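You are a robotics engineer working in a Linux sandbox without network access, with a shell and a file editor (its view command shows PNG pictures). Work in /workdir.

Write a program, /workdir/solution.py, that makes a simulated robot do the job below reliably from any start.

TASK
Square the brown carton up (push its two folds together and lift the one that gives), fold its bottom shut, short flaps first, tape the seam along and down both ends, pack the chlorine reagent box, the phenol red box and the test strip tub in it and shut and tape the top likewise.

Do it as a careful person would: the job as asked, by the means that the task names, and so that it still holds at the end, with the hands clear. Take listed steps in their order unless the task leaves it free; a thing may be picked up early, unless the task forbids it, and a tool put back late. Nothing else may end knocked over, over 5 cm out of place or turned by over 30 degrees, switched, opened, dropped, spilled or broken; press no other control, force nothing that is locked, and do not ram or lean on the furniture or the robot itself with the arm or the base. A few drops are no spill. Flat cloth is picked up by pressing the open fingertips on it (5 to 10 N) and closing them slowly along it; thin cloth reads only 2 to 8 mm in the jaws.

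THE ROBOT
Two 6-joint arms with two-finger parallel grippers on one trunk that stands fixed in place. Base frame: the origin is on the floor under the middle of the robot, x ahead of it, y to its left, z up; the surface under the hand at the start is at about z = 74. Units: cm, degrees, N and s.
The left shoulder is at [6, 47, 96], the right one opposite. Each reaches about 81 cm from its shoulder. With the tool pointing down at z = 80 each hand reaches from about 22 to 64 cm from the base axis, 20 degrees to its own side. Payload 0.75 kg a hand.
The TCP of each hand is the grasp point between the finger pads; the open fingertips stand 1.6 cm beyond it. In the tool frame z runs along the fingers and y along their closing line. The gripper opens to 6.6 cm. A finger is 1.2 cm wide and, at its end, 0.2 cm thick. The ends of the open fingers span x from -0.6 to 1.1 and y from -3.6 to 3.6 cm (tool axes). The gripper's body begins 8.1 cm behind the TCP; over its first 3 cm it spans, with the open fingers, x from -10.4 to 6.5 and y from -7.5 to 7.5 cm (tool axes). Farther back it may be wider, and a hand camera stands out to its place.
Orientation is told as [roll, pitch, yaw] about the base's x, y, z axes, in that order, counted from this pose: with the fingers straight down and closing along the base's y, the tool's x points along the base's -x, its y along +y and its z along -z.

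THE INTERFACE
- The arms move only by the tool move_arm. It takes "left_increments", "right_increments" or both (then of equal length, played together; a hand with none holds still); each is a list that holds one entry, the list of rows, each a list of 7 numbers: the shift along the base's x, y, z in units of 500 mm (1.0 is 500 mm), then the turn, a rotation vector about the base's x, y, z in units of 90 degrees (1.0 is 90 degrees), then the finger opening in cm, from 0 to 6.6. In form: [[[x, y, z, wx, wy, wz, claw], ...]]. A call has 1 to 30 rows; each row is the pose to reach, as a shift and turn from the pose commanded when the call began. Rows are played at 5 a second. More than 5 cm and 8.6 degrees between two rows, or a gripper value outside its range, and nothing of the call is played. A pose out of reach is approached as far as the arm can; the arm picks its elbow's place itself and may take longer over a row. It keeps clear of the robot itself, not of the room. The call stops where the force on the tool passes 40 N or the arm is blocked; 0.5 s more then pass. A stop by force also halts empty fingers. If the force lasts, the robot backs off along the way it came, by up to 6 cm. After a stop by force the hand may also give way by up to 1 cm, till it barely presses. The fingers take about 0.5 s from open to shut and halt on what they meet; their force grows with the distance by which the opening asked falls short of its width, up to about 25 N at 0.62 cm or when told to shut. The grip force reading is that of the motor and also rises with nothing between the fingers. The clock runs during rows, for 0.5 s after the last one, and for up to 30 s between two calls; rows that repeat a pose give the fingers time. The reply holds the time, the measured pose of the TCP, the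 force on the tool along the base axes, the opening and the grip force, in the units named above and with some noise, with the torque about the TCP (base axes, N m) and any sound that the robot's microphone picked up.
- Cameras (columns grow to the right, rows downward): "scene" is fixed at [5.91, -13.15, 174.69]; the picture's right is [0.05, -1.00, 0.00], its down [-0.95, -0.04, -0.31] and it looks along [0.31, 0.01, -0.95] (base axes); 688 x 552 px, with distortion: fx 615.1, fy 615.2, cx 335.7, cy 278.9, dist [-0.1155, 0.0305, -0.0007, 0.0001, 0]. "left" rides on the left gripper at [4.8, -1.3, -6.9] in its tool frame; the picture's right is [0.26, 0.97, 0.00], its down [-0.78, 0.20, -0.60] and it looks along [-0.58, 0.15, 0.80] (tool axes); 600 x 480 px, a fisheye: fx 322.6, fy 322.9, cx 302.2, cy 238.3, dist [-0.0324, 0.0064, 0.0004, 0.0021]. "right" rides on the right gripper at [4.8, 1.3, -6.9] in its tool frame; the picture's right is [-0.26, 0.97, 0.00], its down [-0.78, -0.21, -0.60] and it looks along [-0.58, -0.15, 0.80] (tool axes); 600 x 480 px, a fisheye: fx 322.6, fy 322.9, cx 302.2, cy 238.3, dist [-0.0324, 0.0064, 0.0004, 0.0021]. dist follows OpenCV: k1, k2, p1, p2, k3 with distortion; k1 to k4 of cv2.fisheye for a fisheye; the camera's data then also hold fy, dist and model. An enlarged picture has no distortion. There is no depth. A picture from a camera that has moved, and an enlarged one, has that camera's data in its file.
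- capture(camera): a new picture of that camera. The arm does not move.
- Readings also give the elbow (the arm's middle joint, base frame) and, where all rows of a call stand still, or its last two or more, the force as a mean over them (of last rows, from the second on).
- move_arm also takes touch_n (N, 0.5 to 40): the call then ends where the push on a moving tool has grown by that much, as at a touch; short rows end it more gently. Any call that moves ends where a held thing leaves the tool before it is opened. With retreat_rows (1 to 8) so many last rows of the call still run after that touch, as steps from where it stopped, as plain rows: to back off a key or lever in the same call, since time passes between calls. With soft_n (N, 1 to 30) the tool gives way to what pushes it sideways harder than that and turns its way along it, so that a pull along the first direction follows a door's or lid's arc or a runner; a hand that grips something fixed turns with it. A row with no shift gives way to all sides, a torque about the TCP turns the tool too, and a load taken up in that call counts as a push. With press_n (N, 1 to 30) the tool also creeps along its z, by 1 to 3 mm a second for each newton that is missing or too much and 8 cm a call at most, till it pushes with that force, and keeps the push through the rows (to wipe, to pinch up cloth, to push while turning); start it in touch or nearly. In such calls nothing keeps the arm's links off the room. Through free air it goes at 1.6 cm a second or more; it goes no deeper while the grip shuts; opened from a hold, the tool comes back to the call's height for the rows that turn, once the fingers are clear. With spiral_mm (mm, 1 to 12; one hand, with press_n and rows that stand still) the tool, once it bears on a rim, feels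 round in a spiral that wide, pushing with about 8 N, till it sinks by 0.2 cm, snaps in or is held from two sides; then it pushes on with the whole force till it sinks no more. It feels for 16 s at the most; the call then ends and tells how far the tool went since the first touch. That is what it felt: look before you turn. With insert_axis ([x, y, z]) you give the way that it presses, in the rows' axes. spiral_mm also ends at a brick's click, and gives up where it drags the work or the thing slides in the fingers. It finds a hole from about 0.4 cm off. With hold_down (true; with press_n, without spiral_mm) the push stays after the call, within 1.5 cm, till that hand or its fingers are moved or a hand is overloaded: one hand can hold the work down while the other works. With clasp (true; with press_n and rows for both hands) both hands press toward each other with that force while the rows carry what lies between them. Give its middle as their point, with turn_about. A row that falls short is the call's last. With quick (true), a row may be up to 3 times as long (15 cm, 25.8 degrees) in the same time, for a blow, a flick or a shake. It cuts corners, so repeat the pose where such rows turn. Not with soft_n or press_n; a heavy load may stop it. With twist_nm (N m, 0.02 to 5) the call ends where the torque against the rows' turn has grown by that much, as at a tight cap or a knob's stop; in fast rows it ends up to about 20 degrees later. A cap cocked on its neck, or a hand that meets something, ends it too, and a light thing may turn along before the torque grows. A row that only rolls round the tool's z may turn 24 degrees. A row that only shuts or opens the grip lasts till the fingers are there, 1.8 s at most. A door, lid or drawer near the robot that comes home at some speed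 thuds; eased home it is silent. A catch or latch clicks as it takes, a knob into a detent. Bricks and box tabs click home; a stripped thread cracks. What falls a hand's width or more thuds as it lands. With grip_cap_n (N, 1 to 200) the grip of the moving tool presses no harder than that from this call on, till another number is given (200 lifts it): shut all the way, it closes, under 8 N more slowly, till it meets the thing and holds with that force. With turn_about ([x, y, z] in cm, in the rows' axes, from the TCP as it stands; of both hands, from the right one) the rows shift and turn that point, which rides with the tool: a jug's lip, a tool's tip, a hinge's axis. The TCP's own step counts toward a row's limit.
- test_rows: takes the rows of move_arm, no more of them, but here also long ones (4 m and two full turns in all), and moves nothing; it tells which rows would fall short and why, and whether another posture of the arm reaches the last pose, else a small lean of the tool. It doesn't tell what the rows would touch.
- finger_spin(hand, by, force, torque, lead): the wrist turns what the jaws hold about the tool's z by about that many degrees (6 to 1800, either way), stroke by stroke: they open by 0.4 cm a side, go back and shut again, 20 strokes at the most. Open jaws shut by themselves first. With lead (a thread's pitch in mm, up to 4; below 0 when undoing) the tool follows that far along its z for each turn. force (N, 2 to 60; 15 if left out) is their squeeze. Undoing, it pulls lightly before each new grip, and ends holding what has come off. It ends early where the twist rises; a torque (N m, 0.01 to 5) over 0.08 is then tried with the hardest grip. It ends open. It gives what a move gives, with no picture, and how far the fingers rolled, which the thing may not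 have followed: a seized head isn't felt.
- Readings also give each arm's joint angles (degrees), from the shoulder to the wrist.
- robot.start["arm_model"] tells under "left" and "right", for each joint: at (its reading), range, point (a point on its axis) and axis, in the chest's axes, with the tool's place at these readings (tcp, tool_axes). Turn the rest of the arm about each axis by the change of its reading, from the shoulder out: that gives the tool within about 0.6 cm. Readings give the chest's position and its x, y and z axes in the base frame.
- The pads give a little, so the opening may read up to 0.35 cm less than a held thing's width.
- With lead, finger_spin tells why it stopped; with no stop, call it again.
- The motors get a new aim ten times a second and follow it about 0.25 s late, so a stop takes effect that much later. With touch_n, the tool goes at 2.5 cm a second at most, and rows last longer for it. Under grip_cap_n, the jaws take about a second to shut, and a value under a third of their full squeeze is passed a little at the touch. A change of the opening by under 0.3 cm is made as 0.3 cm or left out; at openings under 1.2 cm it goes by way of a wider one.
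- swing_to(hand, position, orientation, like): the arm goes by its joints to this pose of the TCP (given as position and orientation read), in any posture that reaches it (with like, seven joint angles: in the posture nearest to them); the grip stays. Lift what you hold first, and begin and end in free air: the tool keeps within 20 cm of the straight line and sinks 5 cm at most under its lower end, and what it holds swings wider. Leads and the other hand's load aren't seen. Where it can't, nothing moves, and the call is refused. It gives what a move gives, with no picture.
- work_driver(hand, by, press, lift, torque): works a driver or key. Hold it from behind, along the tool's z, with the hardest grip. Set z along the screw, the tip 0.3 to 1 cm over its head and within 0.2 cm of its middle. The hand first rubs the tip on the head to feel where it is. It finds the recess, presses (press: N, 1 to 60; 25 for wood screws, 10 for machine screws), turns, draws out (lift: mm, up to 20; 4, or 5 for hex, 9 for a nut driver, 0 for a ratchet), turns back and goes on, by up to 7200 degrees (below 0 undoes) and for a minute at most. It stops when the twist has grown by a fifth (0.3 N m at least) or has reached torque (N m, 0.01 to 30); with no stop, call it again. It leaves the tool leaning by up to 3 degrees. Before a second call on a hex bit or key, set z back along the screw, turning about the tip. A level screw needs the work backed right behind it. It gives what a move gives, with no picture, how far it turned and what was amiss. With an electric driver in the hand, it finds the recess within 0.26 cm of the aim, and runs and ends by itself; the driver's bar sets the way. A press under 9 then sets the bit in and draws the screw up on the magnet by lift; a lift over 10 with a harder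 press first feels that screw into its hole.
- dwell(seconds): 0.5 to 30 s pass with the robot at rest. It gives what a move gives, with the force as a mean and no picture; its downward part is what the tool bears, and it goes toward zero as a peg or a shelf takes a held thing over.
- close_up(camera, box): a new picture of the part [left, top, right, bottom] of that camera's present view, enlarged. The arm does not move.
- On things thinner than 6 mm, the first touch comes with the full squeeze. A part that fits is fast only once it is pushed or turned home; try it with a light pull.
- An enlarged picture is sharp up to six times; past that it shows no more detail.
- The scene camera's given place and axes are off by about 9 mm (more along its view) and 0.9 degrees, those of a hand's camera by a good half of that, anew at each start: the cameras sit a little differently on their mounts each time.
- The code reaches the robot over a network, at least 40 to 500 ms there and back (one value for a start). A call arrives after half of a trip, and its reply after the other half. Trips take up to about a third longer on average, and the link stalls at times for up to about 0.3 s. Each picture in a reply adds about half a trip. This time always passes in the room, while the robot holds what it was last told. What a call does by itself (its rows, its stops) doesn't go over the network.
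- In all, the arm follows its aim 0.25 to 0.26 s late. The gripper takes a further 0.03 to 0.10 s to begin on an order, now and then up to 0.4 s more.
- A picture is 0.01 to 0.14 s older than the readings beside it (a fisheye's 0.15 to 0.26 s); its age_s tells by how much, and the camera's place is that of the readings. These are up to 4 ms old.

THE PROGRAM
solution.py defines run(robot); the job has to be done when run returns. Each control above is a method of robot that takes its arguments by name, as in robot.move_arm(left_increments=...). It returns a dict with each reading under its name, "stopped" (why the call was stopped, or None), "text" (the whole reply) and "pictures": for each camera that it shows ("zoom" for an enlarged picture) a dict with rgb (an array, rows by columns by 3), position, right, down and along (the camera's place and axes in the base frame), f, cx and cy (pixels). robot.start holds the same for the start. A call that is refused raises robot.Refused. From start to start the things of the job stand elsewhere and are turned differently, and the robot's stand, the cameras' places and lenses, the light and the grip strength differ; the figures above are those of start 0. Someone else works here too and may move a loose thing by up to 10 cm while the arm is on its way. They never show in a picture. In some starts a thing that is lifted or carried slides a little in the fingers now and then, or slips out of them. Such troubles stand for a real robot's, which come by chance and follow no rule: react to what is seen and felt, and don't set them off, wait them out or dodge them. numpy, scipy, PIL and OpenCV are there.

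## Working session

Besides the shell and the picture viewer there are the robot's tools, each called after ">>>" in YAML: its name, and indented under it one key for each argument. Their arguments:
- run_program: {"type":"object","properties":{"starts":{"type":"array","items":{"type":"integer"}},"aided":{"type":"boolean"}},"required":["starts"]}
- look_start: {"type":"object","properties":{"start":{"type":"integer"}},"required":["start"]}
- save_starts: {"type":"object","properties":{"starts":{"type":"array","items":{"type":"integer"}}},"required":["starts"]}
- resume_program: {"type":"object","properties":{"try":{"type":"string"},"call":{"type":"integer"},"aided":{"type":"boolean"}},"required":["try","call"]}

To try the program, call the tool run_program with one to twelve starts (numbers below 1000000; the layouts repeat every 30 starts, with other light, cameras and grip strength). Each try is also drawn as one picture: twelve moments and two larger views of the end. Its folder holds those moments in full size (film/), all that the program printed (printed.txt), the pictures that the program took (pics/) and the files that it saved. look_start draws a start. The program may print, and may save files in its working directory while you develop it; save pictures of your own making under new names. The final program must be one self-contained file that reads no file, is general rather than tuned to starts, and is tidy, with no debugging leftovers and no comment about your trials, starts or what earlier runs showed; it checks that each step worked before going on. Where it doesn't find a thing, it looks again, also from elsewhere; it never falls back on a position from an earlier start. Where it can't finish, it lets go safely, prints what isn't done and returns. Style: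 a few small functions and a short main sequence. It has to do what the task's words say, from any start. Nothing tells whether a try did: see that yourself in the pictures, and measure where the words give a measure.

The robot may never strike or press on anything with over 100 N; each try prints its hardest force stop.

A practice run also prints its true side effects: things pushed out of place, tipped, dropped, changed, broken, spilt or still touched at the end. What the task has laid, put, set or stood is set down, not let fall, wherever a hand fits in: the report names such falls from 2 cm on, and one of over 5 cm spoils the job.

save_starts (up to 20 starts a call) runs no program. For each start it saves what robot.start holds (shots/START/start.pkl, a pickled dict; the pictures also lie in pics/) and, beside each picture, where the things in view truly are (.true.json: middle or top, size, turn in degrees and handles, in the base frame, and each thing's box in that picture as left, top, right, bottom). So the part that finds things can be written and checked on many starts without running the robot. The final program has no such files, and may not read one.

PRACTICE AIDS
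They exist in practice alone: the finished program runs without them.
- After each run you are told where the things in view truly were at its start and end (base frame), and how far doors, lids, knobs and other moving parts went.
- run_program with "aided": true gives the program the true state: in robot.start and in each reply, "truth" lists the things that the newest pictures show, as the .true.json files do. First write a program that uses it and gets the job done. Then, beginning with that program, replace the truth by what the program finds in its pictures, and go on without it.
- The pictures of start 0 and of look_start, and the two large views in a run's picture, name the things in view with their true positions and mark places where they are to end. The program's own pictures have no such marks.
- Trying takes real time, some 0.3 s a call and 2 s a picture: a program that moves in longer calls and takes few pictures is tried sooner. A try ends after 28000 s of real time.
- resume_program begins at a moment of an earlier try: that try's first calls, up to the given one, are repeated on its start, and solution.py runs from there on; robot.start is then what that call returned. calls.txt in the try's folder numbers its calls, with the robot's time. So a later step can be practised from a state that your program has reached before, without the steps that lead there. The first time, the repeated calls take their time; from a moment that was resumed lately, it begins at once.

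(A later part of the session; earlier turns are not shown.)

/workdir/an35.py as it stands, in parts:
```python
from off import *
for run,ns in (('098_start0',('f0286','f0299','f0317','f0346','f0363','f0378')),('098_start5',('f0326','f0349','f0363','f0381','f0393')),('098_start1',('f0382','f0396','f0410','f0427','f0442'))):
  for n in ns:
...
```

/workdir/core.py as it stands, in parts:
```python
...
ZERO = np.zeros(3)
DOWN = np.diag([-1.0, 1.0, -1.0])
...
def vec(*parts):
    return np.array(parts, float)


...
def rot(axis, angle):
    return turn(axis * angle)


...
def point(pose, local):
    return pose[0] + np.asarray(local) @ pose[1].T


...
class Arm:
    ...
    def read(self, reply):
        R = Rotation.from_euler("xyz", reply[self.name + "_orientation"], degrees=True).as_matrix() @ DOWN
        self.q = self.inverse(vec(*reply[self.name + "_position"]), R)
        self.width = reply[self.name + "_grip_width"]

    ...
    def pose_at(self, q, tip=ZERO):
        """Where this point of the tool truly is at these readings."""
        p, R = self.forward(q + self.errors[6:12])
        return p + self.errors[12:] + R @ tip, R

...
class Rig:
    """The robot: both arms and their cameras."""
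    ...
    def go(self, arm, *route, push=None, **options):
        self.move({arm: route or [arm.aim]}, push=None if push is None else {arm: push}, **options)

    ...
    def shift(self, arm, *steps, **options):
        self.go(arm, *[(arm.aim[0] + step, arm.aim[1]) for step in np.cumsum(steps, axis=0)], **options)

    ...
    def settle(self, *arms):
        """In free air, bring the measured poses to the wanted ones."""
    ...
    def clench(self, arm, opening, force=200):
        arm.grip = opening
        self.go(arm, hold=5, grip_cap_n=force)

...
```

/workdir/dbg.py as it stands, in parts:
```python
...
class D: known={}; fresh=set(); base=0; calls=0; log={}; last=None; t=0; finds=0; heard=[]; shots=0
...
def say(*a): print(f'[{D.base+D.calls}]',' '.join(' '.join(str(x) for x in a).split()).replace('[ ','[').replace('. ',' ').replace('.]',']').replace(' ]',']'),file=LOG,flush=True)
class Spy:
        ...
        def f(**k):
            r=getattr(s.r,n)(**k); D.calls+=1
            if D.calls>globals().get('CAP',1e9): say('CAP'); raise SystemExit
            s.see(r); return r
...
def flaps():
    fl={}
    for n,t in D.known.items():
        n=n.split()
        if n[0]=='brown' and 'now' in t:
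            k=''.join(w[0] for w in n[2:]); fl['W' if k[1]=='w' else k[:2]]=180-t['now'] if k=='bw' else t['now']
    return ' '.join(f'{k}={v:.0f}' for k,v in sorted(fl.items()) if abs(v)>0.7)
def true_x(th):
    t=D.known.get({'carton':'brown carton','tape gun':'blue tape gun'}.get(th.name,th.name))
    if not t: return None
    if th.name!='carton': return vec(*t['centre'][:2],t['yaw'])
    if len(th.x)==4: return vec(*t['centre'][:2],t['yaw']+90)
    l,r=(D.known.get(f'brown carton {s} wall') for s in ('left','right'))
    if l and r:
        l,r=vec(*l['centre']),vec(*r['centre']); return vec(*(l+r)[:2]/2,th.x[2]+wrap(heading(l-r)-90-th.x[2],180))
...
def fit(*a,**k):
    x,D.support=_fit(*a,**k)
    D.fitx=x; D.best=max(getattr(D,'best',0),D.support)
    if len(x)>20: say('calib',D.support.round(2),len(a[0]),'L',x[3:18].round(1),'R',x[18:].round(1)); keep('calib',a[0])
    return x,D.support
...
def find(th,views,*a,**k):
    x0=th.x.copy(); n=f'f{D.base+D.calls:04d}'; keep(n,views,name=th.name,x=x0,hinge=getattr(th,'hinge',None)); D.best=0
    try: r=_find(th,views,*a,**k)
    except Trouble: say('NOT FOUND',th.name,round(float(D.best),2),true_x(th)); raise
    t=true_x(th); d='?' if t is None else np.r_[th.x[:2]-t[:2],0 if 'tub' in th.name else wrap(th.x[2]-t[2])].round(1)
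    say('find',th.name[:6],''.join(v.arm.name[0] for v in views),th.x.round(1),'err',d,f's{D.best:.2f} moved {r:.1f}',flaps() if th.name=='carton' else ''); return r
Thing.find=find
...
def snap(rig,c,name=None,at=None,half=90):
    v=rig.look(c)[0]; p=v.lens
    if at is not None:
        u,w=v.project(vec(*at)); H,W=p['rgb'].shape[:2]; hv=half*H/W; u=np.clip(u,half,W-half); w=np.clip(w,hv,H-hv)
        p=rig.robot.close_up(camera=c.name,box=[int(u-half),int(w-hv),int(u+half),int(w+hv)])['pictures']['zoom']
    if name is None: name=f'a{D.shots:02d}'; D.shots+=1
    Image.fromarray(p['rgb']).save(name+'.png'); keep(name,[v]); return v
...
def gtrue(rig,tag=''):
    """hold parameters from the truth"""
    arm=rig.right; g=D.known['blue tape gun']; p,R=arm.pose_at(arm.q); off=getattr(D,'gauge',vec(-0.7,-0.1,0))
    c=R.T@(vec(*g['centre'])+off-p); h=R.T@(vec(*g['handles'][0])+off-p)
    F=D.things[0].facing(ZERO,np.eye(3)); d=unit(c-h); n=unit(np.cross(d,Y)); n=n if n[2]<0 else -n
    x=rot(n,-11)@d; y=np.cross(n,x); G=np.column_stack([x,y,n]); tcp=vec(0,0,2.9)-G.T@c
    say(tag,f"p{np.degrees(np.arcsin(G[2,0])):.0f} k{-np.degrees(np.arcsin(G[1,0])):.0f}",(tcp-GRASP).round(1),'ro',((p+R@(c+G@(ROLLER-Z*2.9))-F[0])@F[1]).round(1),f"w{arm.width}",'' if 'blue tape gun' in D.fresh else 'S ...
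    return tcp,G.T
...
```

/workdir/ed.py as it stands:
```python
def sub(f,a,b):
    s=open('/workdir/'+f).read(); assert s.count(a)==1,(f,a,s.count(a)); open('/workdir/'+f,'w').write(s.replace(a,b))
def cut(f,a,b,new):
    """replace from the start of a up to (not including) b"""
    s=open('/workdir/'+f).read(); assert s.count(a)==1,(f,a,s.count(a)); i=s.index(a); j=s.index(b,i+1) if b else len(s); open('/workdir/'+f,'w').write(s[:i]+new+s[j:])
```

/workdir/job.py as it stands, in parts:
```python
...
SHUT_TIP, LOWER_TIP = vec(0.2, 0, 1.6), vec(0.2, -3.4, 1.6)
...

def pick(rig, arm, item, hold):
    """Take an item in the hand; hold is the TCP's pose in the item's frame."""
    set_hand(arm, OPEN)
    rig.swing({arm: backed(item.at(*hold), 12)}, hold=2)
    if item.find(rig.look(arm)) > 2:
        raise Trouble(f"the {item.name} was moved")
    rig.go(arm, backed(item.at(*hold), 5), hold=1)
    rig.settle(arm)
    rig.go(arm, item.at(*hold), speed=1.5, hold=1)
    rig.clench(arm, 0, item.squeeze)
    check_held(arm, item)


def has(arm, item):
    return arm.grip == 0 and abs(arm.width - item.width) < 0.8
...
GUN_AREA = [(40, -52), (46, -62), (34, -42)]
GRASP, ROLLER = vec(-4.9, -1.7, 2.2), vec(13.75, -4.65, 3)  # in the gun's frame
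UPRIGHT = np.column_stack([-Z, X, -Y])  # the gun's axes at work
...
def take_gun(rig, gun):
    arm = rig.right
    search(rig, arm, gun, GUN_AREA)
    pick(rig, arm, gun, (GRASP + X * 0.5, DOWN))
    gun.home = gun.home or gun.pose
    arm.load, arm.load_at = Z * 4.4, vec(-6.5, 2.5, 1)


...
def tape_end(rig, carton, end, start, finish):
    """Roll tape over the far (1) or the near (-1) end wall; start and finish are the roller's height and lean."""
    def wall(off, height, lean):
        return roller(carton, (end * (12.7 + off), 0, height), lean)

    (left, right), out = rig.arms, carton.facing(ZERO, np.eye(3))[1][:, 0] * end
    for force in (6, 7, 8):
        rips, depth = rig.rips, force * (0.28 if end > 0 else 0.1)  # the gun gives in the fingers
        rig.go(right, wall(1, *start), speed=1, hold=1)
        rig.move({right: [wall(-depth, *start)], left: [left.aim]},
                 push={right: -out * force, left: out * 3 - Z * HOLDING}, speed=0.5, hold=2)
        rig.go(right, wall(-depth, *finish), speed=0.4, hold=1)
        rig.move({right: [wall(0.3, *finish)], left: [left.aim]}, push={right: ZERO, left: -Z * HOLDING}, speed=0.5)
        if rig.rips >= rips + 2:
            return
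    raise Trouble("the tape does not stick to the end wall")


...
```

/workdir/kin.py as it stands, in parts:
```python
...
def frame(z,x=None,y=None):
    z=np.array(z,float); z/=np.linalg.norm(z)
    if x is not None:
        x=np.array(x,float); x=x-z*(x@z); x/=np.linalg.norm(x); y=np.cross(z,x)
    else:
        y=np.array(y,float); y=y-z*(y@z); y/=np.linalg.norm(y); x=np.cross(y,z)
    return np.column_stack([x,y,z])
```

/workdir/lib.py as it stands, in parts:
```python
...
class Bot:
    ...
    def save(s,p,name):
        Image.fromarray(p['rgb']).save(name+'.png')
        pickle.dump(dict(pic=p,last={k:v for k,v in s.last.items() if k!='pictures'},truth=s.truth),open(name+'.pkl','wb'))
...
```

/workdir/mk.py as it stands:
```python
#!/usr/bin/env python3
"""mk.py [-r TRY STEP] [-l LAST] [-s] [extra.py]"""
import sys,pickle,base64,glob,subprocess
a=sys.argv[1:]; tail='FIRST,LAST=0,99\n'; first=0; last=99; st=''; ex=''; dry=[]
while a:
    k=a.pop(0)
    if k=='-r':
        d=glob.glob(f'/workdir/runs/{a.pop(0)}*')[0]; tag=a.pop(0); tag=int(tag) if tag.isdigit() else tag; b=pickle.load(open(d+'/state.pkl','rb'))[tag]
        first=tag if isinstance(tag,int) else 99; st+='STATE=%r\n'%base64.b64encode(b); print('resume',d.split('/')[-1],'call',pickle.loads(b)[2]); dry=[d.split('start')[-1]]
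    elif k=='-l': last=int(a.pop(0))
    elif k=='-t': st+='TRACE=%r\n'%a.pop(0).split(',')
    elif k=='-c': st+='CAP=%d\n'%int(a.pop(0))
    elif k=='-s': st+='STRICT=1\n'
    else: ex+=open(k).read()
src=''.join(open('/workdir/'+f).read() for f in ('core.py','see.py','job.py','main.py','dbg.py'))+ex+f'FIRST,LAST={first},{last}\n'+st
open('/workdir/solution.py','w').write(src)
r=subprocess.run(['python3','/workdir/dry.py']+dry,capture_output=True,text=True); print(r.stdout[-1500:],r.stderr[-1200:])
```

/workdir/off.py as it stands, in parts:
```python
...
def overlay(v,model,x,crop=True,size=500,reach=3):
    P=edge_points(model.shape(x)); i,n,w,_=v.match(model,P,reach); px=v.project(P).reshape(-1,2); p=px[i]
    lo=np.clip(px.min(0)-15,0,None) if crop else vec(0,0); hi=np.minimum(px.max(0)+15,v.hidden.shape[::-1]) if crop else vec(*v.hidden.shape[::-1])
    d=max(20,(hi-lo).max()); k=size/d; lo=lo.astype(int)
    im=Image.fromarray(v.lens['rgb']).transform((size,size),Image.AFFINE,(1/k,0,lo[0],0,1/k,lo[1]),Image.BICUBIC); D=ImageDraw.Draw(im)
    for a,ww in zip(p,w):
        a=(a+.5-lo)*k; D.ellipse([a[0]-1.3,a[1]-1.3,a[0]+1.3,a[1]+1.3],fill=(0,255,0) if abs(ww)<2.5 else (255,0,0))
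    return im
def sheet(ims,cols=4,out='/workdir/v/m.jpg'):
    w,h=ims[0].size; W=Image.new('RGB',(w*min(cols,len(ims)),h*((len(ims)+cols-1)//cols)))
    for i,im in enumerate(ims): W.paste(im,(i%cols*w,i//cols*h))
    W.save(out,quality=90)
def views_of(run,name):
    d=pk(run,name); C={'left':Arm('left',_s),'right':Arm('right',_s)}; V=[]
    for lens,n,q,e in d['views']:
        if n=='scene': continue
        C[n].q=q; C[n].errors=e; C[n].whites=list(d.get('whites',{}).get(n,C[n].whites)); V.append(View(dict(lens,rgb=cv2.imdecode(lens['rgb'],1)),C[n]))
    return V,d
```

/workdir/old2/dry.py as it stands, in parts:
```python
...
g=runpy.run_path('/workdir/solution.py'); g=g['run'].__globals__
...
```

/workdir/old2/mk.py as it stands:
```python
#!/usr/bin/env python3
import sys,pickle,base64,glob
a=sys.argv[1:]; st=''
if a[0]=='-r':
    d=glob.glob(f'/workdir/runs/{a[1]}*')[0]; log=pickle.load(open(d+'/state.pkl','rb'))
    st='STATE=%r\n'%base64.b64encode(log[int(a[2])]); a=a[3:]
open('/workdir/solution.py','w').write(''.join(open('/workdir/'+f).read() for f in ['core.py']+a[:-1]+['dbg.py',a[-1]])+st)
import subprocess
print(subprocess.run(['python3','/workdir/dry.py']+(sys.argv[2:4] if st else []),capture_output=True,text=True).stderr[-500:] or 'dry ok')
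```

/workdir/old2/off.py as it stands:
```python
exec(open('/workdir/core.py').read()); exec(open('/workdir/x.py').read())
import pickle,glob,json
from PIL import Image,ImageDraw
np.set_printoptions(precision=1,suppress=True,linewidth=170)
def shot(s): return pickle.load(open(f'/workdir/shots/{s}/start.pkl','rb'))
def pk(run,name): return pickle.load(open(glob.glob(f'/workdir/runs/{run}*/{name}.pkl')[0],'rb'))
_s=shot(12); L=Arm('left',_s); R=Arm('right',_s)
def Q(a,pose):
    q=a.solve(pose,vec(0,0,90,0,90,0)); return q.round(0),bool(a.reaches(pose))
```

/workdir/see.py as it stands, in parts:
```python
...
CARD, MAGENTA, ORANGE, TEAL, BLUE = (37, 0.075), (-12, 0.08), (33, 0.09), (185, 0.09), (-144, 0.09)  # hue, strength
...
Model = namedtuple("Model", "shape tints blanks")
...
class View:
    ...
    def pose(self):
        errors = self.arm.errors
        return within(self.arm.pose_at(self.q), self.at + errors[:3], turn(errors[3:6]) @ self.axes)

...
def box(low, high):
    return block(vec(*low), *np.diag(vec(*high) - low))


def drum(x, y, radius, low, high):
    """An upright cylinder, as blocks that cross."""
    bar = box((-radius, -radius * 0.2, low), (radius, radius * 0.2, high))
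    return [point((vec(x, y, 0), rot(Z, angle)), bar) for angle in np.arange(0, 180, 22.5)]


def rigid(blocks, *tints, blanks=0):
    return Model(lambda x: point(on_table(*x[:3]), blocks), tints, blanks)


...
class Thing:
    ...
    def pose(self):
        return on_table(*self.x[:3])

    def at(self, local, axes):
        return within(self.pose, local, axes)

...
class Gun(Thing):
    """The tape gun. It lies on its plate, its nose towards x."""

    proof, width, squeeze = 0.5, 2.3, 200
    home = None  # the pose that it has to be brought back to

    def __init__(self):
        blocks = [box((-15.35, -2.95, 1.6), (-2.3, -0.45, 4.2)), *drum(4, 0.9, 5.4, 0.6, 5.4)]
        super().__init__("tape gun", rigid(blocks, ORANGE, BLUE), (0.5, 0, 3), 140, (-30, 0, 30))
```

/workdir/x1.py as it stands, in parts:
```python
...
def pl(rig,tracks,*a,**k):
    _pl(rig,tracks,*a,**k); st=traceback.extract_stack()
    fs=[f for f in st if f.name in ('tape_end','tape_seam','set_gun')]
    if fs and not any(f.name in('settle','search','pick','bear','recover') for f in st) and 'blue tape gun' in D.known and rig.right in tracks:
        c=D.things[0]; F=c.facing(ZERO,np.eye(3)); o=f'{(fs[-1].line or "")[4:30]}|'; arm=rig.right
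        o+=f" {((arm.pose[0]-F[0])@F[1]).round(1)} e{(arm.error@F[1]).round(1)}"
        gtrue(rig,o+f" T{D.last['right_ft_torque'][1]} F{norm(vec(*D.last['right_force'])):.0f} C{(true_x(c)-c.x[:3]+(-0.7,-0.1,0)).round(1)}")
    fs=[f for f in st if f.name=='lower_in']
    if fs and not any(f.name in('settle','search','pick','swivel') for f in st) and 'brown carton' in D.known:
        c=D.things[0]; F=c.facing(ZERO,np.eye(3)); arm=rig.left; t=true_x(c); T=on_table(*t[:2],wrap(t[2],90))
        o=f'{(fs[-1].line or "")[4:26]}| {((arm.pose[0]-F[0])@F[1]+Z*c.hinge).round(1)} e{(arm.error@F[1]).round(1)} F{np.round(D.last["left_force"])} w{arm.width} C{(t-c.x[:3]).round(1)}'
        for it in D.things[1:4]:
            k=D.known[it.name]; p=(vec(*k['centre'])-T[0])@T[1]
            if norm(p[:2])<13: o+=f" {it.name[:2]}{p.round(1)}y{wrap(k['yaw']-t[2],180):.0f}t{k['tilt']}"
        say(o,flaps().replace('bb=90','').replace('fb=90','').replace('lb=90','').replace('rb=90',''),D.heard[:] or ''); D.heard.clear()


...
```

```bash
cd /workdir && cat > e1.py <<'E'
from ed import *
cut('see.py','''    proof, width, squeeze = 0.5, 2.3, 200''',None,'''    width, squeeze = 2.2, 200
    home = None  # the pose that it has to be brought back to

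    def __init__(self):
        handle, hub = box((-14.7, -2.75, 1.45), (-1.95, -0.75, 4.25)), drum(3.97, 0.9, 3.5, 5.35, 5.45)
        super().__init__("tape gun", rigid([handle, *hub], BLUE), (3.97, 0.9, 5.4), 40, (-30, 0, 30))
''')
sub('job.py','''        if rig.rips >= rips + 2:''','''        if rig.rips > rips:''')
sub('job.py','''def pick(rig, arm, item, hold):
    """Take an item in the hand; hold is the TCP's pose in the item's frame."""''','''def pick(rig, arm, item, hold, feel=False):
    """Take an item in the hand; hold is the TCP's pose in the item's frame. Its height can be felt from the table."""''')
sub('job.py','''    rig.go(arm, item.at(*hold), speed=1.5, hold=1)
    rig.clench(arm, 0, item.squeeze)''','''    rig.go(arm, item.at(*hold), speed=1.5, hold=1)
    if feel:
        rig.bear(arm, -Z * 3, 3)
        rig.shift(arm, Z * (hold[0][2] - SHUT_TIP[2]), push=ZERO, hold=1)
        rig.settle(arm)
    rig.clench(arm, 0, item.squeeze)''')
sub('job.py',"pick(rig, arm, gun, (GRASP + X * 0.5, DOWN))","pick(rig, arm, gun, (GRASP + X * 0.5, DOWN), feel=True)")
sub('job.py',"GRASP, ROLLER = vec(-4.9, -1.7, 2.2)","GRASP, ROLLER = vec(-4.9, -1.7, 2.4)")
open('dbg.py','a').write('''_bear=Rig.bear
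def bear(rig,arm,force,most):
    _bear(rig,arm,force,most); f=traceback.extract_stack()[-2].name
    if f in('pick','loosen','stop_left_fold','drag'): D.heard.append(f'{f[:4]}{arm.name[0]}={arm.pose[0][2]-74:.2f}')
Rig.bear=bear
''')
sub('dbg.py',"flaps() if th.name=='carton' else ''); return r","flaps() if th.name=='carton' else '',*[h for h in D.heard if '=' in h]); D.heard[:]=[h for h in D.heard if '=' not in h]; return r")
sub('dbg.py',"off=getattr(D,'gauge',vec(-0.7,-0.1,0))","off=getattr(D,'gauge',ZERO)")
sub('dbg.py',"    say('find',th.name[:6]","    if th.name=='carton' and t is not None: D.gauge=vec(*d[:2],0)\n    say('find',th.name[:6]")
sub('x1.py',"(true_x(c)-c.x[:3]+(-0.7,-0.1,0))","(true_x(c)-c.x[:3]+getattr(D,'gauge',0))")
sub('x1.py',"('tape_end','tape_seam','set_gun')]","('tape_end','tape_seam','set_gun','pick','lay_strip')]")
sub('x1.py',"('settle','search','pick','bear','recover')","('settle','search','bear','recover','swing')")
sub('x1.py',"and rig.right in tracks:","and rig.right in tracks and D.things[0].hinge:")
E
python3 e1.py; cat > an36.py <<'E'
from off import *
import re
for run in ('098_start0','098_start1','096_start12','087_start12'):
    L=open(glob.glob(f'runs/{run}*/log.txt')[0]).read()
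    for m in list(re.finditer(r'\[(\d+)\] (find|NOT FOUND) tape g',L))[:4]:
        V,d=views_of(run,'f%04d'%int(m[1])); t=d['known']['blue tape gun']; g=Gun(); g.x=d['x']; t0=time.time()
        try: g.find(V); print(run,len(V),d['x'].round(0),round(fit(V,g.model,g.x,g.spread)[1],2),(g.x-(*t['centre'][:2],t['yaw'])).round(1),round(time.time()-t0,1))
        except Trouble: print(run,'not found')
E
python3 an36.py;  python3 mk.py -r 098_start1 7 -l 7 -s -c 100 x1.py
```

```text
098_start0 1 [0. 0. 0.] 0.95 [-0.1 -0.4 -0.8] 0.6
098_start0 3 [ 46. -59.   9.] 0.94 [-0.1 -0.4 -1.1] 0.2
098_start0 1 [ 46. -60.   8.] 0.8 [-0.2 -0.5 -0.4] 0.1
098_start0 1 [ 46. -60.   8.] 0.94 [ 0.  -0.5 -0.7] 0.1
098_start1 1 [0. 0. 0.] 0.95 [-0.5 -0.2 -0.4] 0.7
098_start1 3 [ 40. -59.  11.] 0.95 [-0.5 -0.3 -0. ] 0.2
098_start1 1 [ 40. -59.  11.] 0.94 [-0.5 -0.3 -0.4] 0.1
098_start1 1 [ 40. -59.  11.] 0.93 [-0.5 -0.3  0. ] 0.1
096_start12 1 [ 39. -51.   4.] 0.92 [-1.1 -0.1  0. ] 0.1
096_start12 4 [ 39. -51.   5.] 0.96 [-1.1 -0.  -0.1] 0.3
096_start12 1 [ 39. -51.   3.] 0.94 [-1.1 -0.  -0.3] 0.1
087_start12 1 [0. 0. 0.] 0.93 [-1.  -0.1  0.4] 0.6
087_start12 4 [ 39. -51.   4.] 0.96 [-1.  -0.   0.1] 0.3
087_start12 1 [ 39. -51.   1.] 0.94 [-1.  0.  0.] 0.1
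resume 098_start1 call 442
1
 dry
 ['[499] == 8 turn the carton over t=0']
 [483] RANGE right [80 7 133 173 60 -57] ['tape_end', 'go', 'move', 'pl']
 [487] RANGE right [80 10 134 173 64 -54] ['lay_strip', 'go', 'move', 'pl']
 
```

>>> resume_program:
  try: "098_start1"
  call: 442
  aided: true

```text
start 1: the program ran to its end; ended at 914 s after 69 calls; force stops 0; side effects: none; picture: runs/101_start1/film.png
truly, at the start (base frame, cm): brown carton middle [39.1, -16.7, 74.2], turned -90.0 degrees; chlorine reagent box middle [30.0, 9.6, 75.7], turned 127.0 degrees; brown carton inside top [34.6, -16.7, 81.8], turned -90.0 degrees; phenol red box middle [43.3, 10.4, 75.5], turned -88.0 degrees; test strip tub middle [54.2, -1.8, 76.2], turned 62.0 degrees; brown carton back wall middle [39.1, -31.7, 75.1], turned to 178.0 degrees (shut 90.0, open 0.0); brown carton back top flap middle [48.0, -31.7, 75.1], turned to 0.0 degrees (shut 90.0, open 0.0); brown carton back bottom flap middle [30.2, -31.7, 75.1], turned to 0.0 degrees (shut 90.0, open 0.0); brown carton left bottom flap middle [30.6, -13.2, 74.8], turned to 0.0 degrees (shut 90.0, open 0.0); brown carton front top flap middle [48.0, -16.7, 74.2], turned to 0.0 degrees (shut 90.0, open 0.0); brown carton left wall middle [39.1, -13.2, 74.8], turned to 2.0 degrees (shut 90.0, open 0.0); brown carton left top flap middle [47.6, -13.2, 74.8], turned to 0.0 degrees (shut 90.0, open 0.0); brown carton front bottom flap middle [30.2, -16.7, 74.2], turned to 0.0 degrees (shut 90.0, open 0.0); blue tape gun middle [40.5, -58.8, 76.9], turned 10.0 degrees; leaflet middle [76.0, -24.2, 87.3], turned -90.0 degrees
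truly, at the end (base frame, cm): brown carton middle [32.4, -12.4, 86.6], turned -12.0 degrees; chlorine reagent box middle [27.2, 16.3, 75.7], turned -179.0 degrees; brown carton inside top [34.1, -4.9, 91.1], turned -12.0 degrees; phenol red box middle [54.9, 19.0, 75.5], turned -3.0 degrees; test strip tub middle [53.6, 26.4, 76.2], turned 82.0 degrees; brown carton left bottom flap middle [26.9, -3.3, 91.4], turned to 89.6 degrees (shut 90.0, open 0.0); brown carton front bottom flap middle [33.2, -8.7, 91.9], turned to 87.9 degrees (shut 90.0, open 0.0); brown carton back bottom flap middle [35.0, -1.1, 91.9], turned to 87.0 degrees (shut 90.0, open 0.0); blue tape gun middle [41.1, -59.0, 76.9], turned 9.0 degrees; brown carton left wall middle [23.2, -2.5, 86.6], turned to 89.6 degrees (shut 90.0, open 0.0); brown carton right bottom flap middle [41.3, -6.5, 91.4], turned to 89.5 degrees (shut 90.0, open 0.0); brown carton back wall middle [35.8, 2.6, 86.6], turned to 90.4 degrees (shut 90.0, open 0.0); brown carton right wall middle [45.0, -7.3, 86.6], turned to 89.6 degrees (shut 90.0, open 0.0); brown carton front top flap middle [32.4, -12.3, 77.8], turned to 1.0 degrees (shut 90.0, open 0.0); brown carton right top flap middle [45.0, -7.3, 78.2], turned to -0.0 degrees (shut 90.0, open 0.0)
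truly, parts that move: brown carton back wall turns from 90 (shut) to 0 (open) degrees: 178 at the start, 88.4 to 178 on the way, 90.4 at the end; brown carton back top flap turns from 90 (shut) to 0 (open) degrees: 0 at the start, -1.2 to 2.5 on the way, 0.1 at the end; brown carton back bottom flap turns from 90 (shut) to 0 (open) degrees: 0 at the start, 0 to 90.3 on the way, 87 at the end; brown carton left bottom flap turns from 90 (shut) to 0 (open) degrees: 0 at the start, 0 to 90 on the way, 89.6 at the end; brown carton front top flap turns from 90 (shut) to 0 (open) degrees: 0 at the start, -1 to 1.7 on the way, 1 at the end; brown carton left wall turns from 90 (shut) to 0 (open) degrees: 2 at the start, 2 to 91.6 on the way, 89.6 at the end; brown carton left top flap turns from 90 (shut) to 0 (open) degrees: 0 at the start, 0 to 1.2 on the way, 1.2 at the end; brown carton front bottom flap turns from 90 (shut) to 0 (open) degrees: 0 at the start, 0 to 90.3 on the way, 87.9 at the end
```

```bash
cd /workdir; cut -c1-200 runs/101_start1/log.txt
```

```text
[442] == 7 tape the bottom t=779
[446] find carton lr [36.8 -6.1 75.8 93.3 88 88 45.5 47.7] err [-0.2 0.1 -0.5] s0.88 moved 0.4 W=92 bb=43 bt=-1 fb=46 ft=2 lb=88 lt=1 rb=88
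[448] find tape g r [39.9 -59.1 9.6] err [-0.6 -0.3 -0.4] s0.95 moved 71.3
[454] find tape g rrr [40 -59.1 10] err [-0.5 -0.3 -0] s0.97 moved 0.1
[456] find tape g r [40 -59.1 9.8] err [-0.5 -0.3 -0.2] s0.94 moved 0.1
[457] go(arm, backed(item.at(*ho| [12.7 -54 -10.4] e[-0.1 0 -0.1] T0.19 F4 C[-0 0 0.5] p-1 k-0 [0.1 -0.3 4.9] ro [30.7 -49 -14.8] w6.59
[458] go(arm, item.at(*hold), sp| [12.7 -54 -15.3] e[-0 0 0] T0.16 F4 C[-0 0 0.5] p-0 k-1 [0.1 -0.4 0] ro [30.7 -49 -14.8] w6.59
[462] shift(arm, Z * (hold[0][2]| [12.3 -53.9 -15.3] e[-0.4 0.1 -0.2] T-0.21 F7 C[-0 0 0.5] p-1 k-1 [-0.2 -0.1 0] ro [30.7 -49 -14.8] w6.59 ['pickr=1.86']
[466] clench(arm, 0, item.squeez| [12.8 -54.1 -15.1] e[0.1 -0.1 -0] T-0.39 F4 C[-0 0 0.5] p-0 k-0 [0.2 -0.3 0.2] ro [30.7 -48.9 -14.7] w2.19
[467] go(right, gun.at(GRASP + (| [5.9 -43.8 7.1] e[-0.2 0 -0.2] T0.02 F10 C[-0 0 0.5] p38 k0 [-0.7 -0.4 0.2] ro [21.4 -42.8 -4.7] w2.17
[481] go(arm, roller(carton, (1,| [0.2 -26.1 5.1] e[-0.2 0.2 -0.4] T0.29 F10 C[-0.1 0.6 0.7] p38 k0 [-0.7 -0 0.4] ro [0.9 -11 -3] w2.17
[485] clench(arm, 0, 10)| [0.1 -26.6 5.3] e[-0.2 -0.3 -0.1] T-0.02 F8 C[-0.1 0.6 0.7] p37 k1 [-0.7 0 0.4] ro [0.6 -11.6 -2.9] w2.19
[486] go(arm, *[roller(carton, (| [1.3 -10.2 -2.2] e[0.3 0.1 -0.2] T0.14 F3 C[-0 0.9 2.9] p-15 k1 [-0.2 -0 0.2] ro [0.9 -10.1 -2.3] w2.2
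[487] clench(arm, 0)| [1.3 -10.2 -2.2] e[0.3 0.1 -0.2] T0.08 F1 C[-0 0.9 2.9] p-15 k1 [-0.2 0 0.2] ro [0.9 -10.1 -2.3] w2.19
[488] go(arm, roller(carton, (3,| [14.2 0.4 -5.3] e[-0.3 0.4 -0.3] T0.07 F9 C[-0 0.9 2.9] p-14 k1 [-0.3 0 0.2] ro [13.8 0.8 -5.5] w2.19
[492] go(right, wall(1, *start),| [13.6 0.1 -4.7] e[-0.1 0.1 0.3] T-0.06 F11 C[-0 0.9 2.9] p-15 k2 [-0.3 -0 0.2] ro [13 0.4 -4.8] w2.19
[493] move({right: [wall(-depth,| [10.4 0.1 -5.2] e[-0.6 0.1 -0.2] T-0.6 F18 C[-0.1 0.7 2.6] p-12 k-6 [-0.5 -0.1 0.2] ro [12.5 1.3 -6] w2.32
[494] go(right, wall(-depth, *fi| [9.9 0.1 -0.7] e[-1.1 0.1 -0.7] T-0.5 F19 C[-0.1 0.7 2.6] p-11 k-7 [-0.5 0 0.2] ro [12.4 1.5 -1.3] w2.36
[495] move({right: [wall(0.3, *f| [12.8 0.1 0.1] e[-0.2 0.1 0.1] T0.19 F9 C[-0.1 0.7 2.6] p-11 k-0 [-0.8 0 0.2] ro [12.9 1.8 -0.7] w2.19
[496] go(right, wall(1, *start),| [13.6 0.1 -5.1] e[-0.1 0.1 -0.1] T-0.02 F8 C[-0.1 0.7 2.6] p-11 k0 [-0.7 0 0.2] ro [13.4 1.8 -5.8] w2.19
[497] move({right: [wall(-depth,| [9.9 -0 -5.4] e[-0.9 -0 -0.4] T-0.68 F19 C[-0.2 0.7 2.3] p-10 k-8 [-0.8 -0.1 0.2] ro [12.5 1.9 -6.6] w2.36
[498] go(right, wall(-depth, *fi| [9.3 0.3 -0.7] e[-1.5 0.3 -0.7] T-0.52 F17 C[-0.2 0.7 2.3] p-9 k-9 [-0.9 -0 0.2] ro [12.4 2.4 -1.6] w2.38 ['rip']
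[499] move({right: [wall(0.3, *f| [12.8 0.3 -0.1] e[-0.2 0.3 -0.1] T0.13 F10 C[-0.2 0.6 2.2] p-9 k0 [-1.1 0 0.2] ro [12.7 2.5 -1.1] w2.19
[500] go(right, seam(12.8, 2.4, | [11.2 -0.2 3] e[1 -0.2 -0.3] T-0.25 F14 C[-0.3 0.6 2.3] p-8 k0 [-1 0.1 0.2] ro [11.2 2.2 2.1] w2.19
[511] TROUBLE the right hand met nothing ['tape', 'lay_strip', 'tape_seam']
[511] L[28.9 -4.3 99.2] e[-0.2 -0.2 1.4] F[2 -6 0] w4.85 R[35.3 -61.5 88.4] e[-0.2 0.1 0] F[2 -1 -5] C[32.4, -12.4, 86.6] y-12 t90 W=90 bb=87 fb=88 ft=1 lb=90 lt=1 rb=90 ['rip', 'snap']
```

```bash
cd /workdir && ls runs/101_start1/pics | head -30; ls runs/101_start1/pics | wc -l; ls runs/101_start1/film; ls runs/08[1-6]_start12/*.png | head -40
```

```text
495_right.json
495_right.png
498_left.json
498_left.png
499_right.json
499_right.png
501_right.json
501_right.png
503_right.json
503_right.png
505_right.json
505_right.png
507_right.json
507_right.png
509_right.json
509_right.png
524_left.json
524_left.png
18
00_779s.png
01_779s.png
02_822s.png
03_822s.png
04_822s.png
05_866s.png
06_866s.png
07_912s.png
08_912s.png
09_912s.png
10_914s.png
11_914s.png
runs/081_start12/film.png
runs/081_start12/s00.png
runs/081_start12/s01.png
runs/081_start12/s02.png
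runs/081_start12/s03.png
runs/081_start12/s04.png
runs/081_start12/s05.png
runs/081_start12/s06.png
runs/081_start12/s07.png
runs/081_start12/s08.png
runs/081_start12/s09.png
runs/082_start12/film.png
runs/082_start12/s00.png
runs/082_start12/s01.png
runs/082_start12/s02.png
runs/082_start12/s03.png
runs/082_start12/s04.png
runs/082_start12/s05.png
runs/082_start12/s06.png
runs/082_start12/s07.png
runs/082_start12/s08.png
runs/082_start12/s09.png
runs/082_start12/s10.png
runs/082_start12/s11.png
runs/082_start12/s12.png
runs/083_start12/film.png
runs/083_start12/s00.png
runs/083_start12/s01.png
runs/083_start12/s02.png
runs/083_start12/s03.png
runs/083_start12/s04.png
runs/083_start12/s05.png
runs/083_start12/s06.png
runs/083_start12/s07.png
runs/083_start12/s08.png
runs/083_start12/s09.png
runs/083_start12/s10.png
runs/083_start12/s11.png
runs/083_start12/s12.png
runs/083_start12/s13.png
```

```bash
cd /workdir && cat > x5.py <<'E'
_te=tape_end
def tape_end(rig,carton,end,*a):
    def shots():
        for arm in rig.arms: snap(rig,arm)
        p=rig.robot.close_up(camera='scene',box=[215,130,455,322])['pictures']['zoom']; Image.fromarray(p['rgb']).save(f'a{D.shots:02d}.png'); D.shots+=1; gtrue(rig,'shot')
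    shots(); _te(rig,carton,end,*a); shots(); raise SystemExit
_rg=return_gun
def return_gun(*a): pass
E
python3 mk.py -r 098_start1 7 -l 7 -s -c 100 x1.py x5.py | head -1
```

```text
resume 098_start1 call 442
```

>>> resume_program:
  try: "098_start1"
  call: 442
  aided: true

```text
start 1: the program ran to its end; ended at 875 s after 58 calls; force stops 0; side effects: test carton back bottom is still touched; test carton front bottom is still touched; test gun is still touched; picture: runs/102_start1/film.png
truly, at the start (base frame, cm): brown carton middle [39.1, -16.7, 74.2], turned -90.0 degrees; chlorine reagent box middle [30.0, 9.6, 75.7], turned 127.0 degrees; brown carton inside top [34.6, -16.7, 81.8], turned -90.0 degrees; phenol red box middle [43.3, 10.4, 75.5], turned -88.0 degrees; test strip tub middle [54.2, -1.8, 76.2], turned 62.0 degrees; brown carton back wall middle [39.1, -31.7, 75.1], turned to 178.0 degrees (shut 90.0, open 0.0); brown carton back top flap middle [48.0, -31.7, 75.1], turned to 0.0 degrees (shut 90.0, open 0.0); brown carton back bottom flap middle [30.2, -31.7, 75.1], turned to 0.0 degrees (shut 90.0, open 0.0); brown carton left bottom flap middle [30.6, -13.2, 74.8], turned to 0.0 degrees (shut 90.0, open 0.0); brown carton front top flap middle [48.0, -16.7, 74.2], turned to 0.0 degrees (shut 90.0, open 0.0); brown carton left wall middle [39.1, -13.2, 74.8], turned to 2.0 degrees (shut 90.0, open 0.0); brown carton left top flap middle [47.6, -13.2, 74.8], turned to 0.0 degrees (shut 90.0, open 0.0); brown carton front bottom flap middle [30.2, -16.7, 74.2], turned to 0.0 degrees (shut 90.0, open 0.0); blue tape gun middle [40.5, -58.8, 76.9], turned 10.0 degrees; leaflet middle [76.0, -24.2, 87.3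], turned -90.0 degrees
truly, at the end (base frame, cm): brown carton middle [35.2, -13.2, 86.6], turned -14.0 degrees; chlorine reagent box middle [27.2, 16.3, 75.7], turned -179.0 degrees; brown carton inside top [37.0, -5.7, 91.1], turned -14.0 degrees; phenol red box middle [54.9, 19.0, 75.5], turned -3.0 degrees; test strip tub middle [53.6, 26.4, 76.2], turned 82.0 degrees; brown carton left bottom flap middle [29.7, -3.9, 91.3], turned to 89.8 degrees (shut 90.0, open 0.0); brown carton left wall middle [25.9, -3.1, 86.6], turned to 91.2 degrees (shut 90.0, open 0.0); blue tape gun middle [53.2, -9.6, 105.1], turned 13.0 degrees; brown carton back bottom flap middle [37.5, -1.9, 91.8], turned to 88.5 degrees (shut 90.0, open 0.0); brown carton front bottom flap middle [36.1, -9.5, 91.7], turned to 90.1 degrees (shut 90.0, open 0.0); brown carton back wall middle [38.4, 1.8, 86.6], turned to 88.8 degrees (shut 90.0, open 0.0); brown carton right bottom flap middle [43.9, -7.5, 91.3], turned to 89.8 degrees (shut 90.0, open 0.0); brown carton front top flap middle [35.2, -13.3, 77.8], turned to -0.6 degrees (shut 90.0, open 0.0); brown carton right wall middle [47.7, -8.3, 86.6], turned to 91.2 degrees (shut 90.0, open 0.0); brown carton right top flap middle [47.7, -8.3, 78.2], turned to -0.0 degrees (shut 90.0, open 0.0); leaflet middle [76.0, -24.2, 87.3], turned -90.0 degrees
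truly, parts that move: brown carton back wall turns from 90 (shut) to 0 (open) degrees: 178 at the start, 88.4 to 178 on the way, 88.8 at the end; brown carton back top flap turns from 90 (shut) to 0 (open) degrees: 0 at the start, -1.2 to 1.7 on the way, 1.6 at the end; brown carton back bottom flap turns from 90 (shut) to 0 (open) degrees: 0 at the start, 0 to 89.6 on the way, 88.5 at the end; brown carton left bottom flap turns from 90 (shut) to 0 (open) degrees: 0 at the start, 0 to 90 on the way, 89.8 at the end; brown carton front top flap turns from 90 (shut) to 0 (open) degrees: 0 at the start, -0.7 to 1.7 on the way, -0.6 at the end; brown carton left wall turns from 90 (shut) to 0 (open) degrees: 2 at the start, 2 to 91.6 on the way, 91.2 at the end; brown carton left top flap turns from 90 (shut) to 0 (open) degrees: 0 at the start, 0 to 1.2 on the way, 1.2 at the end; brown carton front bottom flap turns from 90 (shut) to 0 (open) degrees: 0 at the start, 0 to 90.3 on the way, 90.1 at the end
```

```bash
cd /workdir; cut -c1-200 runs/102_start1/log.txt | tail -16; ./ms 102 'a0*' 3 - 560
```

```text
[457] go(arm, backed(item.at(*ho| [12.7 -54 -10.4] e[-0 0 -0.1] T0.18 F4 C[-0 -0 0.5] p-1 k0 [0.1 -0.3 4.9] ro [30.7 -49 -14.7] w6.59
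[458] go(arm, item.at(*hold), sp| [12.7 -54 -15.3] e[-0 0.1 -0] T0.15 F4 C[-0 -0 0.5] p-1 k-0 [0.1 -0.3 0] ro [30.7 -49 -14.8] w6.59
[462] shift(arm, Z * (hold[0][2]| [12.5 -54 -15.2] e[-0.2 0.1 -0.1] T-0.18 F7 C[-0 -0 0.5] p-1 k-1 [-0 -0.3 0.1] ro [30.7 -49 -14.8] w6.59 ['pickr=1.88']
[466] clench(arm, 0, item.squeez| [12.6 -54.2 -15.1] e[-0.1 -0.2 -0.1] T0.01 F2 C[-0 -0 0.5] p0 k-0 [-0 -0.4 0.2] ro [30.7 -48.9 -14.7] w2.19
[467] go(right, gun.at(GRASP + (| [5.9 -43.7 7] e[-0.1 0.1 -0.3] T0.05 F10 C[-0 -0 0.5] p38 k1 [-0.9 -0.5 0.2] ro [21.5 -42.6 -5] w2.17
[480] go(arm, roller(carton, (1,| [0.4 -26.2 5.1] e[0.1 0.1 -0.4] T0.26 F10 C[-0.1 0.4 0.7] p37 k1 [-1.1 0 0.3] ro [0.9 -11.1 -3.3] w2.17
[484] clench(arm, 0, 10)| [0.2 -26.3 5.6] e[-0.1 0.1 0.1] T0.05 F8 C[-0.1 0.4 0.7] p37 k1 [-1 -0 0.4] ro [0.7 -11.1 -2.8] w2.19
[485] go(arm, *[roller(carton, (| [0.9 -10.2 -2] e[-0.1 0.1 0] T0.11 F2 C[-0.1 0.4 0.7] p-16 k1 [-0.5 0 0.2] ro [0.7 -10.5 -2.4] w2.19
[486] clench(arm, 0)| [0.8 -10.1 -2.1] e[-0.2 0.2 -0.1] T0.1 F1 C[-0.1 0.5 1] p-17 k0 [-0.5 0 0.2] ro [0.7 -10.5 -2.5] w2.19
[487] go(arm, roller(carton, (3,| [14.1 0.2 -5.3] e[-0.4 0.2 -0.3] T0.06 F10 C[-0.1 0.5 1] p-16 k1 [-0.6 0 0.2] ro [13.9 -0 -5.8] w2.19
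[493] shot p-17 k1 [-0.4 0 0.2] ro [14.3 -0.6 -5.4] w2.19
[494] go(right, wall(1, *start),| [13.9 0.1 -4.4] e[0.2 0.1 0.6] T-0.06 F9 C[-0.1 0.5 1] p-16 k1 [-0.5 0 0.2] ro [13.5 -0.2 -4.9] w2.19
[495] move({right: [wall(-depth,| [10.5 0.1 -5.1] e[-0.5 0.1 -0.1] T-0.61 F17 C[-0.2 0.4 0.7] p-15 k-6 [-0.8 -0 0.2] ro [12.5 0.3 -6.1] w2.32
[496] go(right, wall(-depth, *fi| [10.2 0.1 -0.5] e[-0.9 0.1 -0.5] T-0.57 F17 C[-0.2 0.4 0.7] p-14 k-6 [-0.7 -0 0.2] ro [12.4 0.6 -1.3] w2.32 ['rip']
[497] move({right: [wall(0.3, *f| [13 0.3 0.2] e[-0 0.3 0.2] T0.07 F10 C[-0.2 0.4 0.7] p-13 k0 [-0.8 0.1 0.2] ro [12.8 1.2 -0.6] w2.19
[500] shot p-13 k-0 [-0.8 0 0.1] ro [13 1.1 -0.7] w2.19
6
```

View /workdir/v/m.jpg

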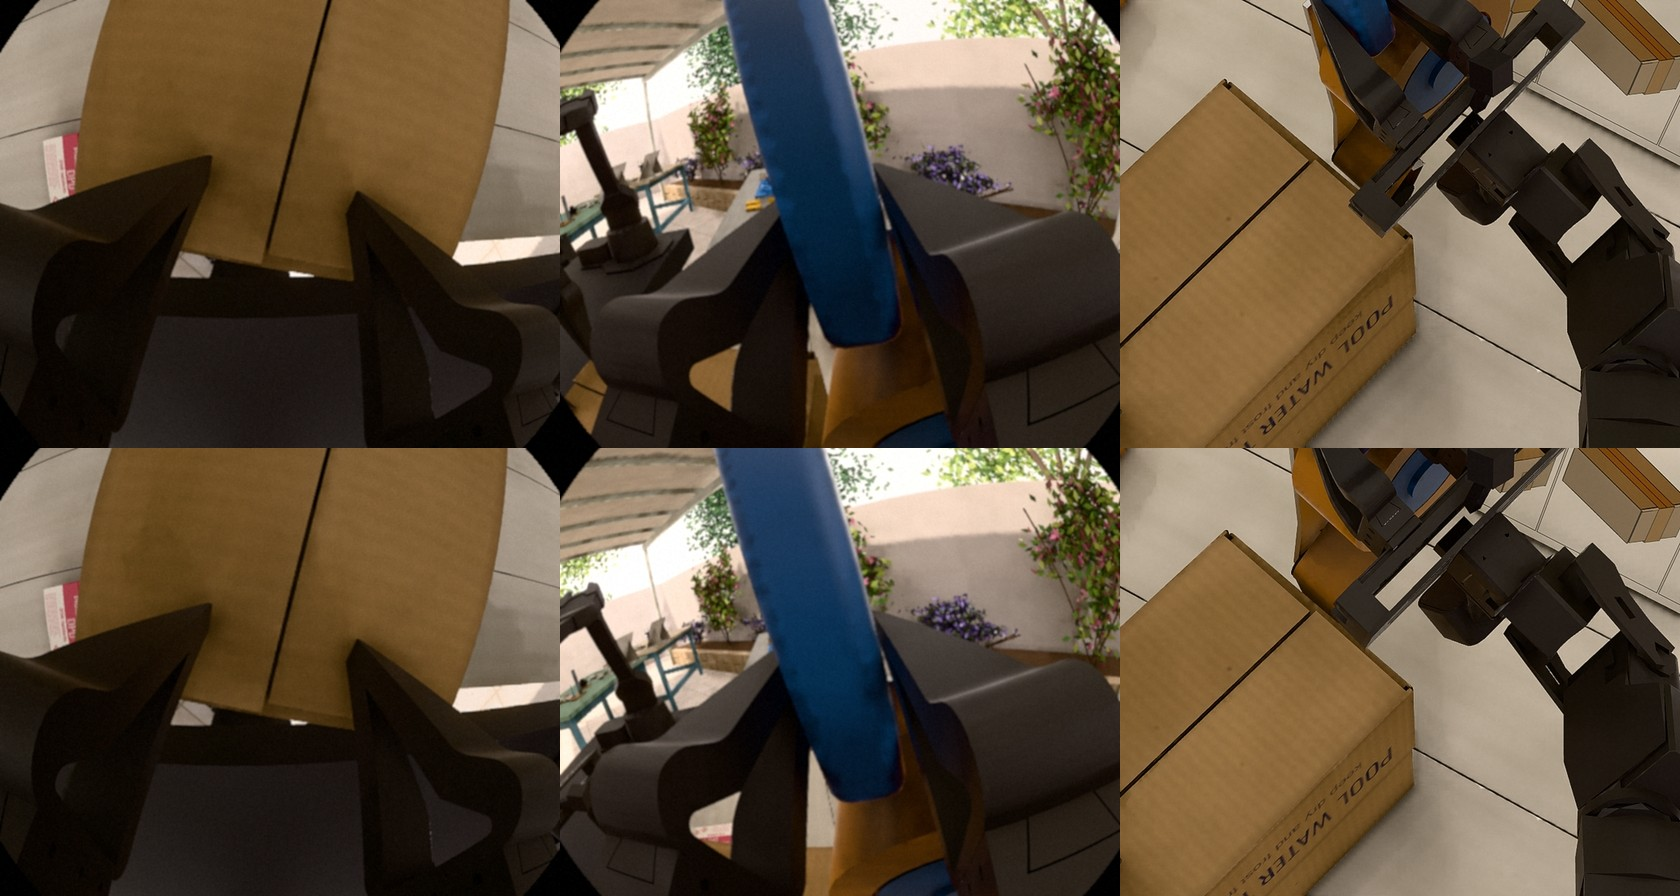

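```bash
cd /workdir && cat > an37.py <<'E'
from off import *
exec(open('job.py').read())
ims=[]
def blocks(c):
    return [box((-14.7,-2.75-c*.2,1.45+c),(-1.95,-0.75+c*.2,4.25-c)),box((-14.7,-2.75+c*.8,1.45),(-1.95,-0.75-c*.8,4.25)),*drum(3.97,0.9,3.5,5.35,5.45)]
for c in (0,0.25,0.4):
  for n,tr in (('a01',(-17,-0.4,0,0.2)),('a04',(-13,-0.8,0,0.1))):
    V,d=views_of('102',n); v=V[0]; P=v.arm.pose_at(v.q)
    def shape(x):
        axes=rot(Y,-x[0])@DOWN
        return point(P,(np.array(blocks(c))-GRASP-x[1:])@axes)
    M=Model(shape,(BLUE,),0)
    for g in ((-15,0,0,0),(-8,-1,0,0)):
        x,s=fit(V,M,vec(*g),vec(6,1,0.3,0.4)); print(c,n,x,round(s,2),'true',tr)
    ims.append(overlay(v,M,x,crop=False,size=520))
sheet(ims[:4],2)
E
python3 an37.py
```

```text
0 a01 [-15.67  -0.14  -0.09  -0.15] 0.53 true (-17, -0.4, 0, 0.2)
0 a01 [-10.98  -1.14  -0.09   0.01] 0.59 true (-17, -0.4, 0, 0.2)
0 a04 [-13.12  -0.24  -0.1   -0.22] 0.61 true (-13, -0.8, 0, 0.1)
0 a04 [-10.83  -1.03  -0.09  -0.08] 0.64 true (-13, -0.8, 0, 0.1)
0.25 a01 [-15.51  -0.2   -0.03  -0.15] 0.54 true (-17, -0.4, 0, 0.2)
0.25 a01 [-12.03  -0.99  -0.04  -0.02] 0.57 true (-17, -0.4, 0, 0.2)
0.25 a04 [-13.47  -0.35  -0.05  -0.2 ] 0.61 true (-13, -0.8, 0, 0.1)
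0.25 a04 [-10.34  -1.1   -0.05  -0.09] 0.6 true (-13, -0.8, 0, 0.1)
0.4 a01 [-15.47  -0.15  -0.01  -0.14] 0.55 true (-17, -0.4, 0, 0.2)
0.4 a01 [-12.25  -1.05  -0.01   0.02] 0.5 true (-17, -0.4, 0, 0.2)
0.4 a04 [-13.26  -0.33  -0.02  -0.23] 0.59 true (-13, -0.8, 0, 0.1)
0.4 a04 [-10.14  -1.15  -0.03  -0.09] 0.59 true (-13, -0.8, 0, 0.1)
```

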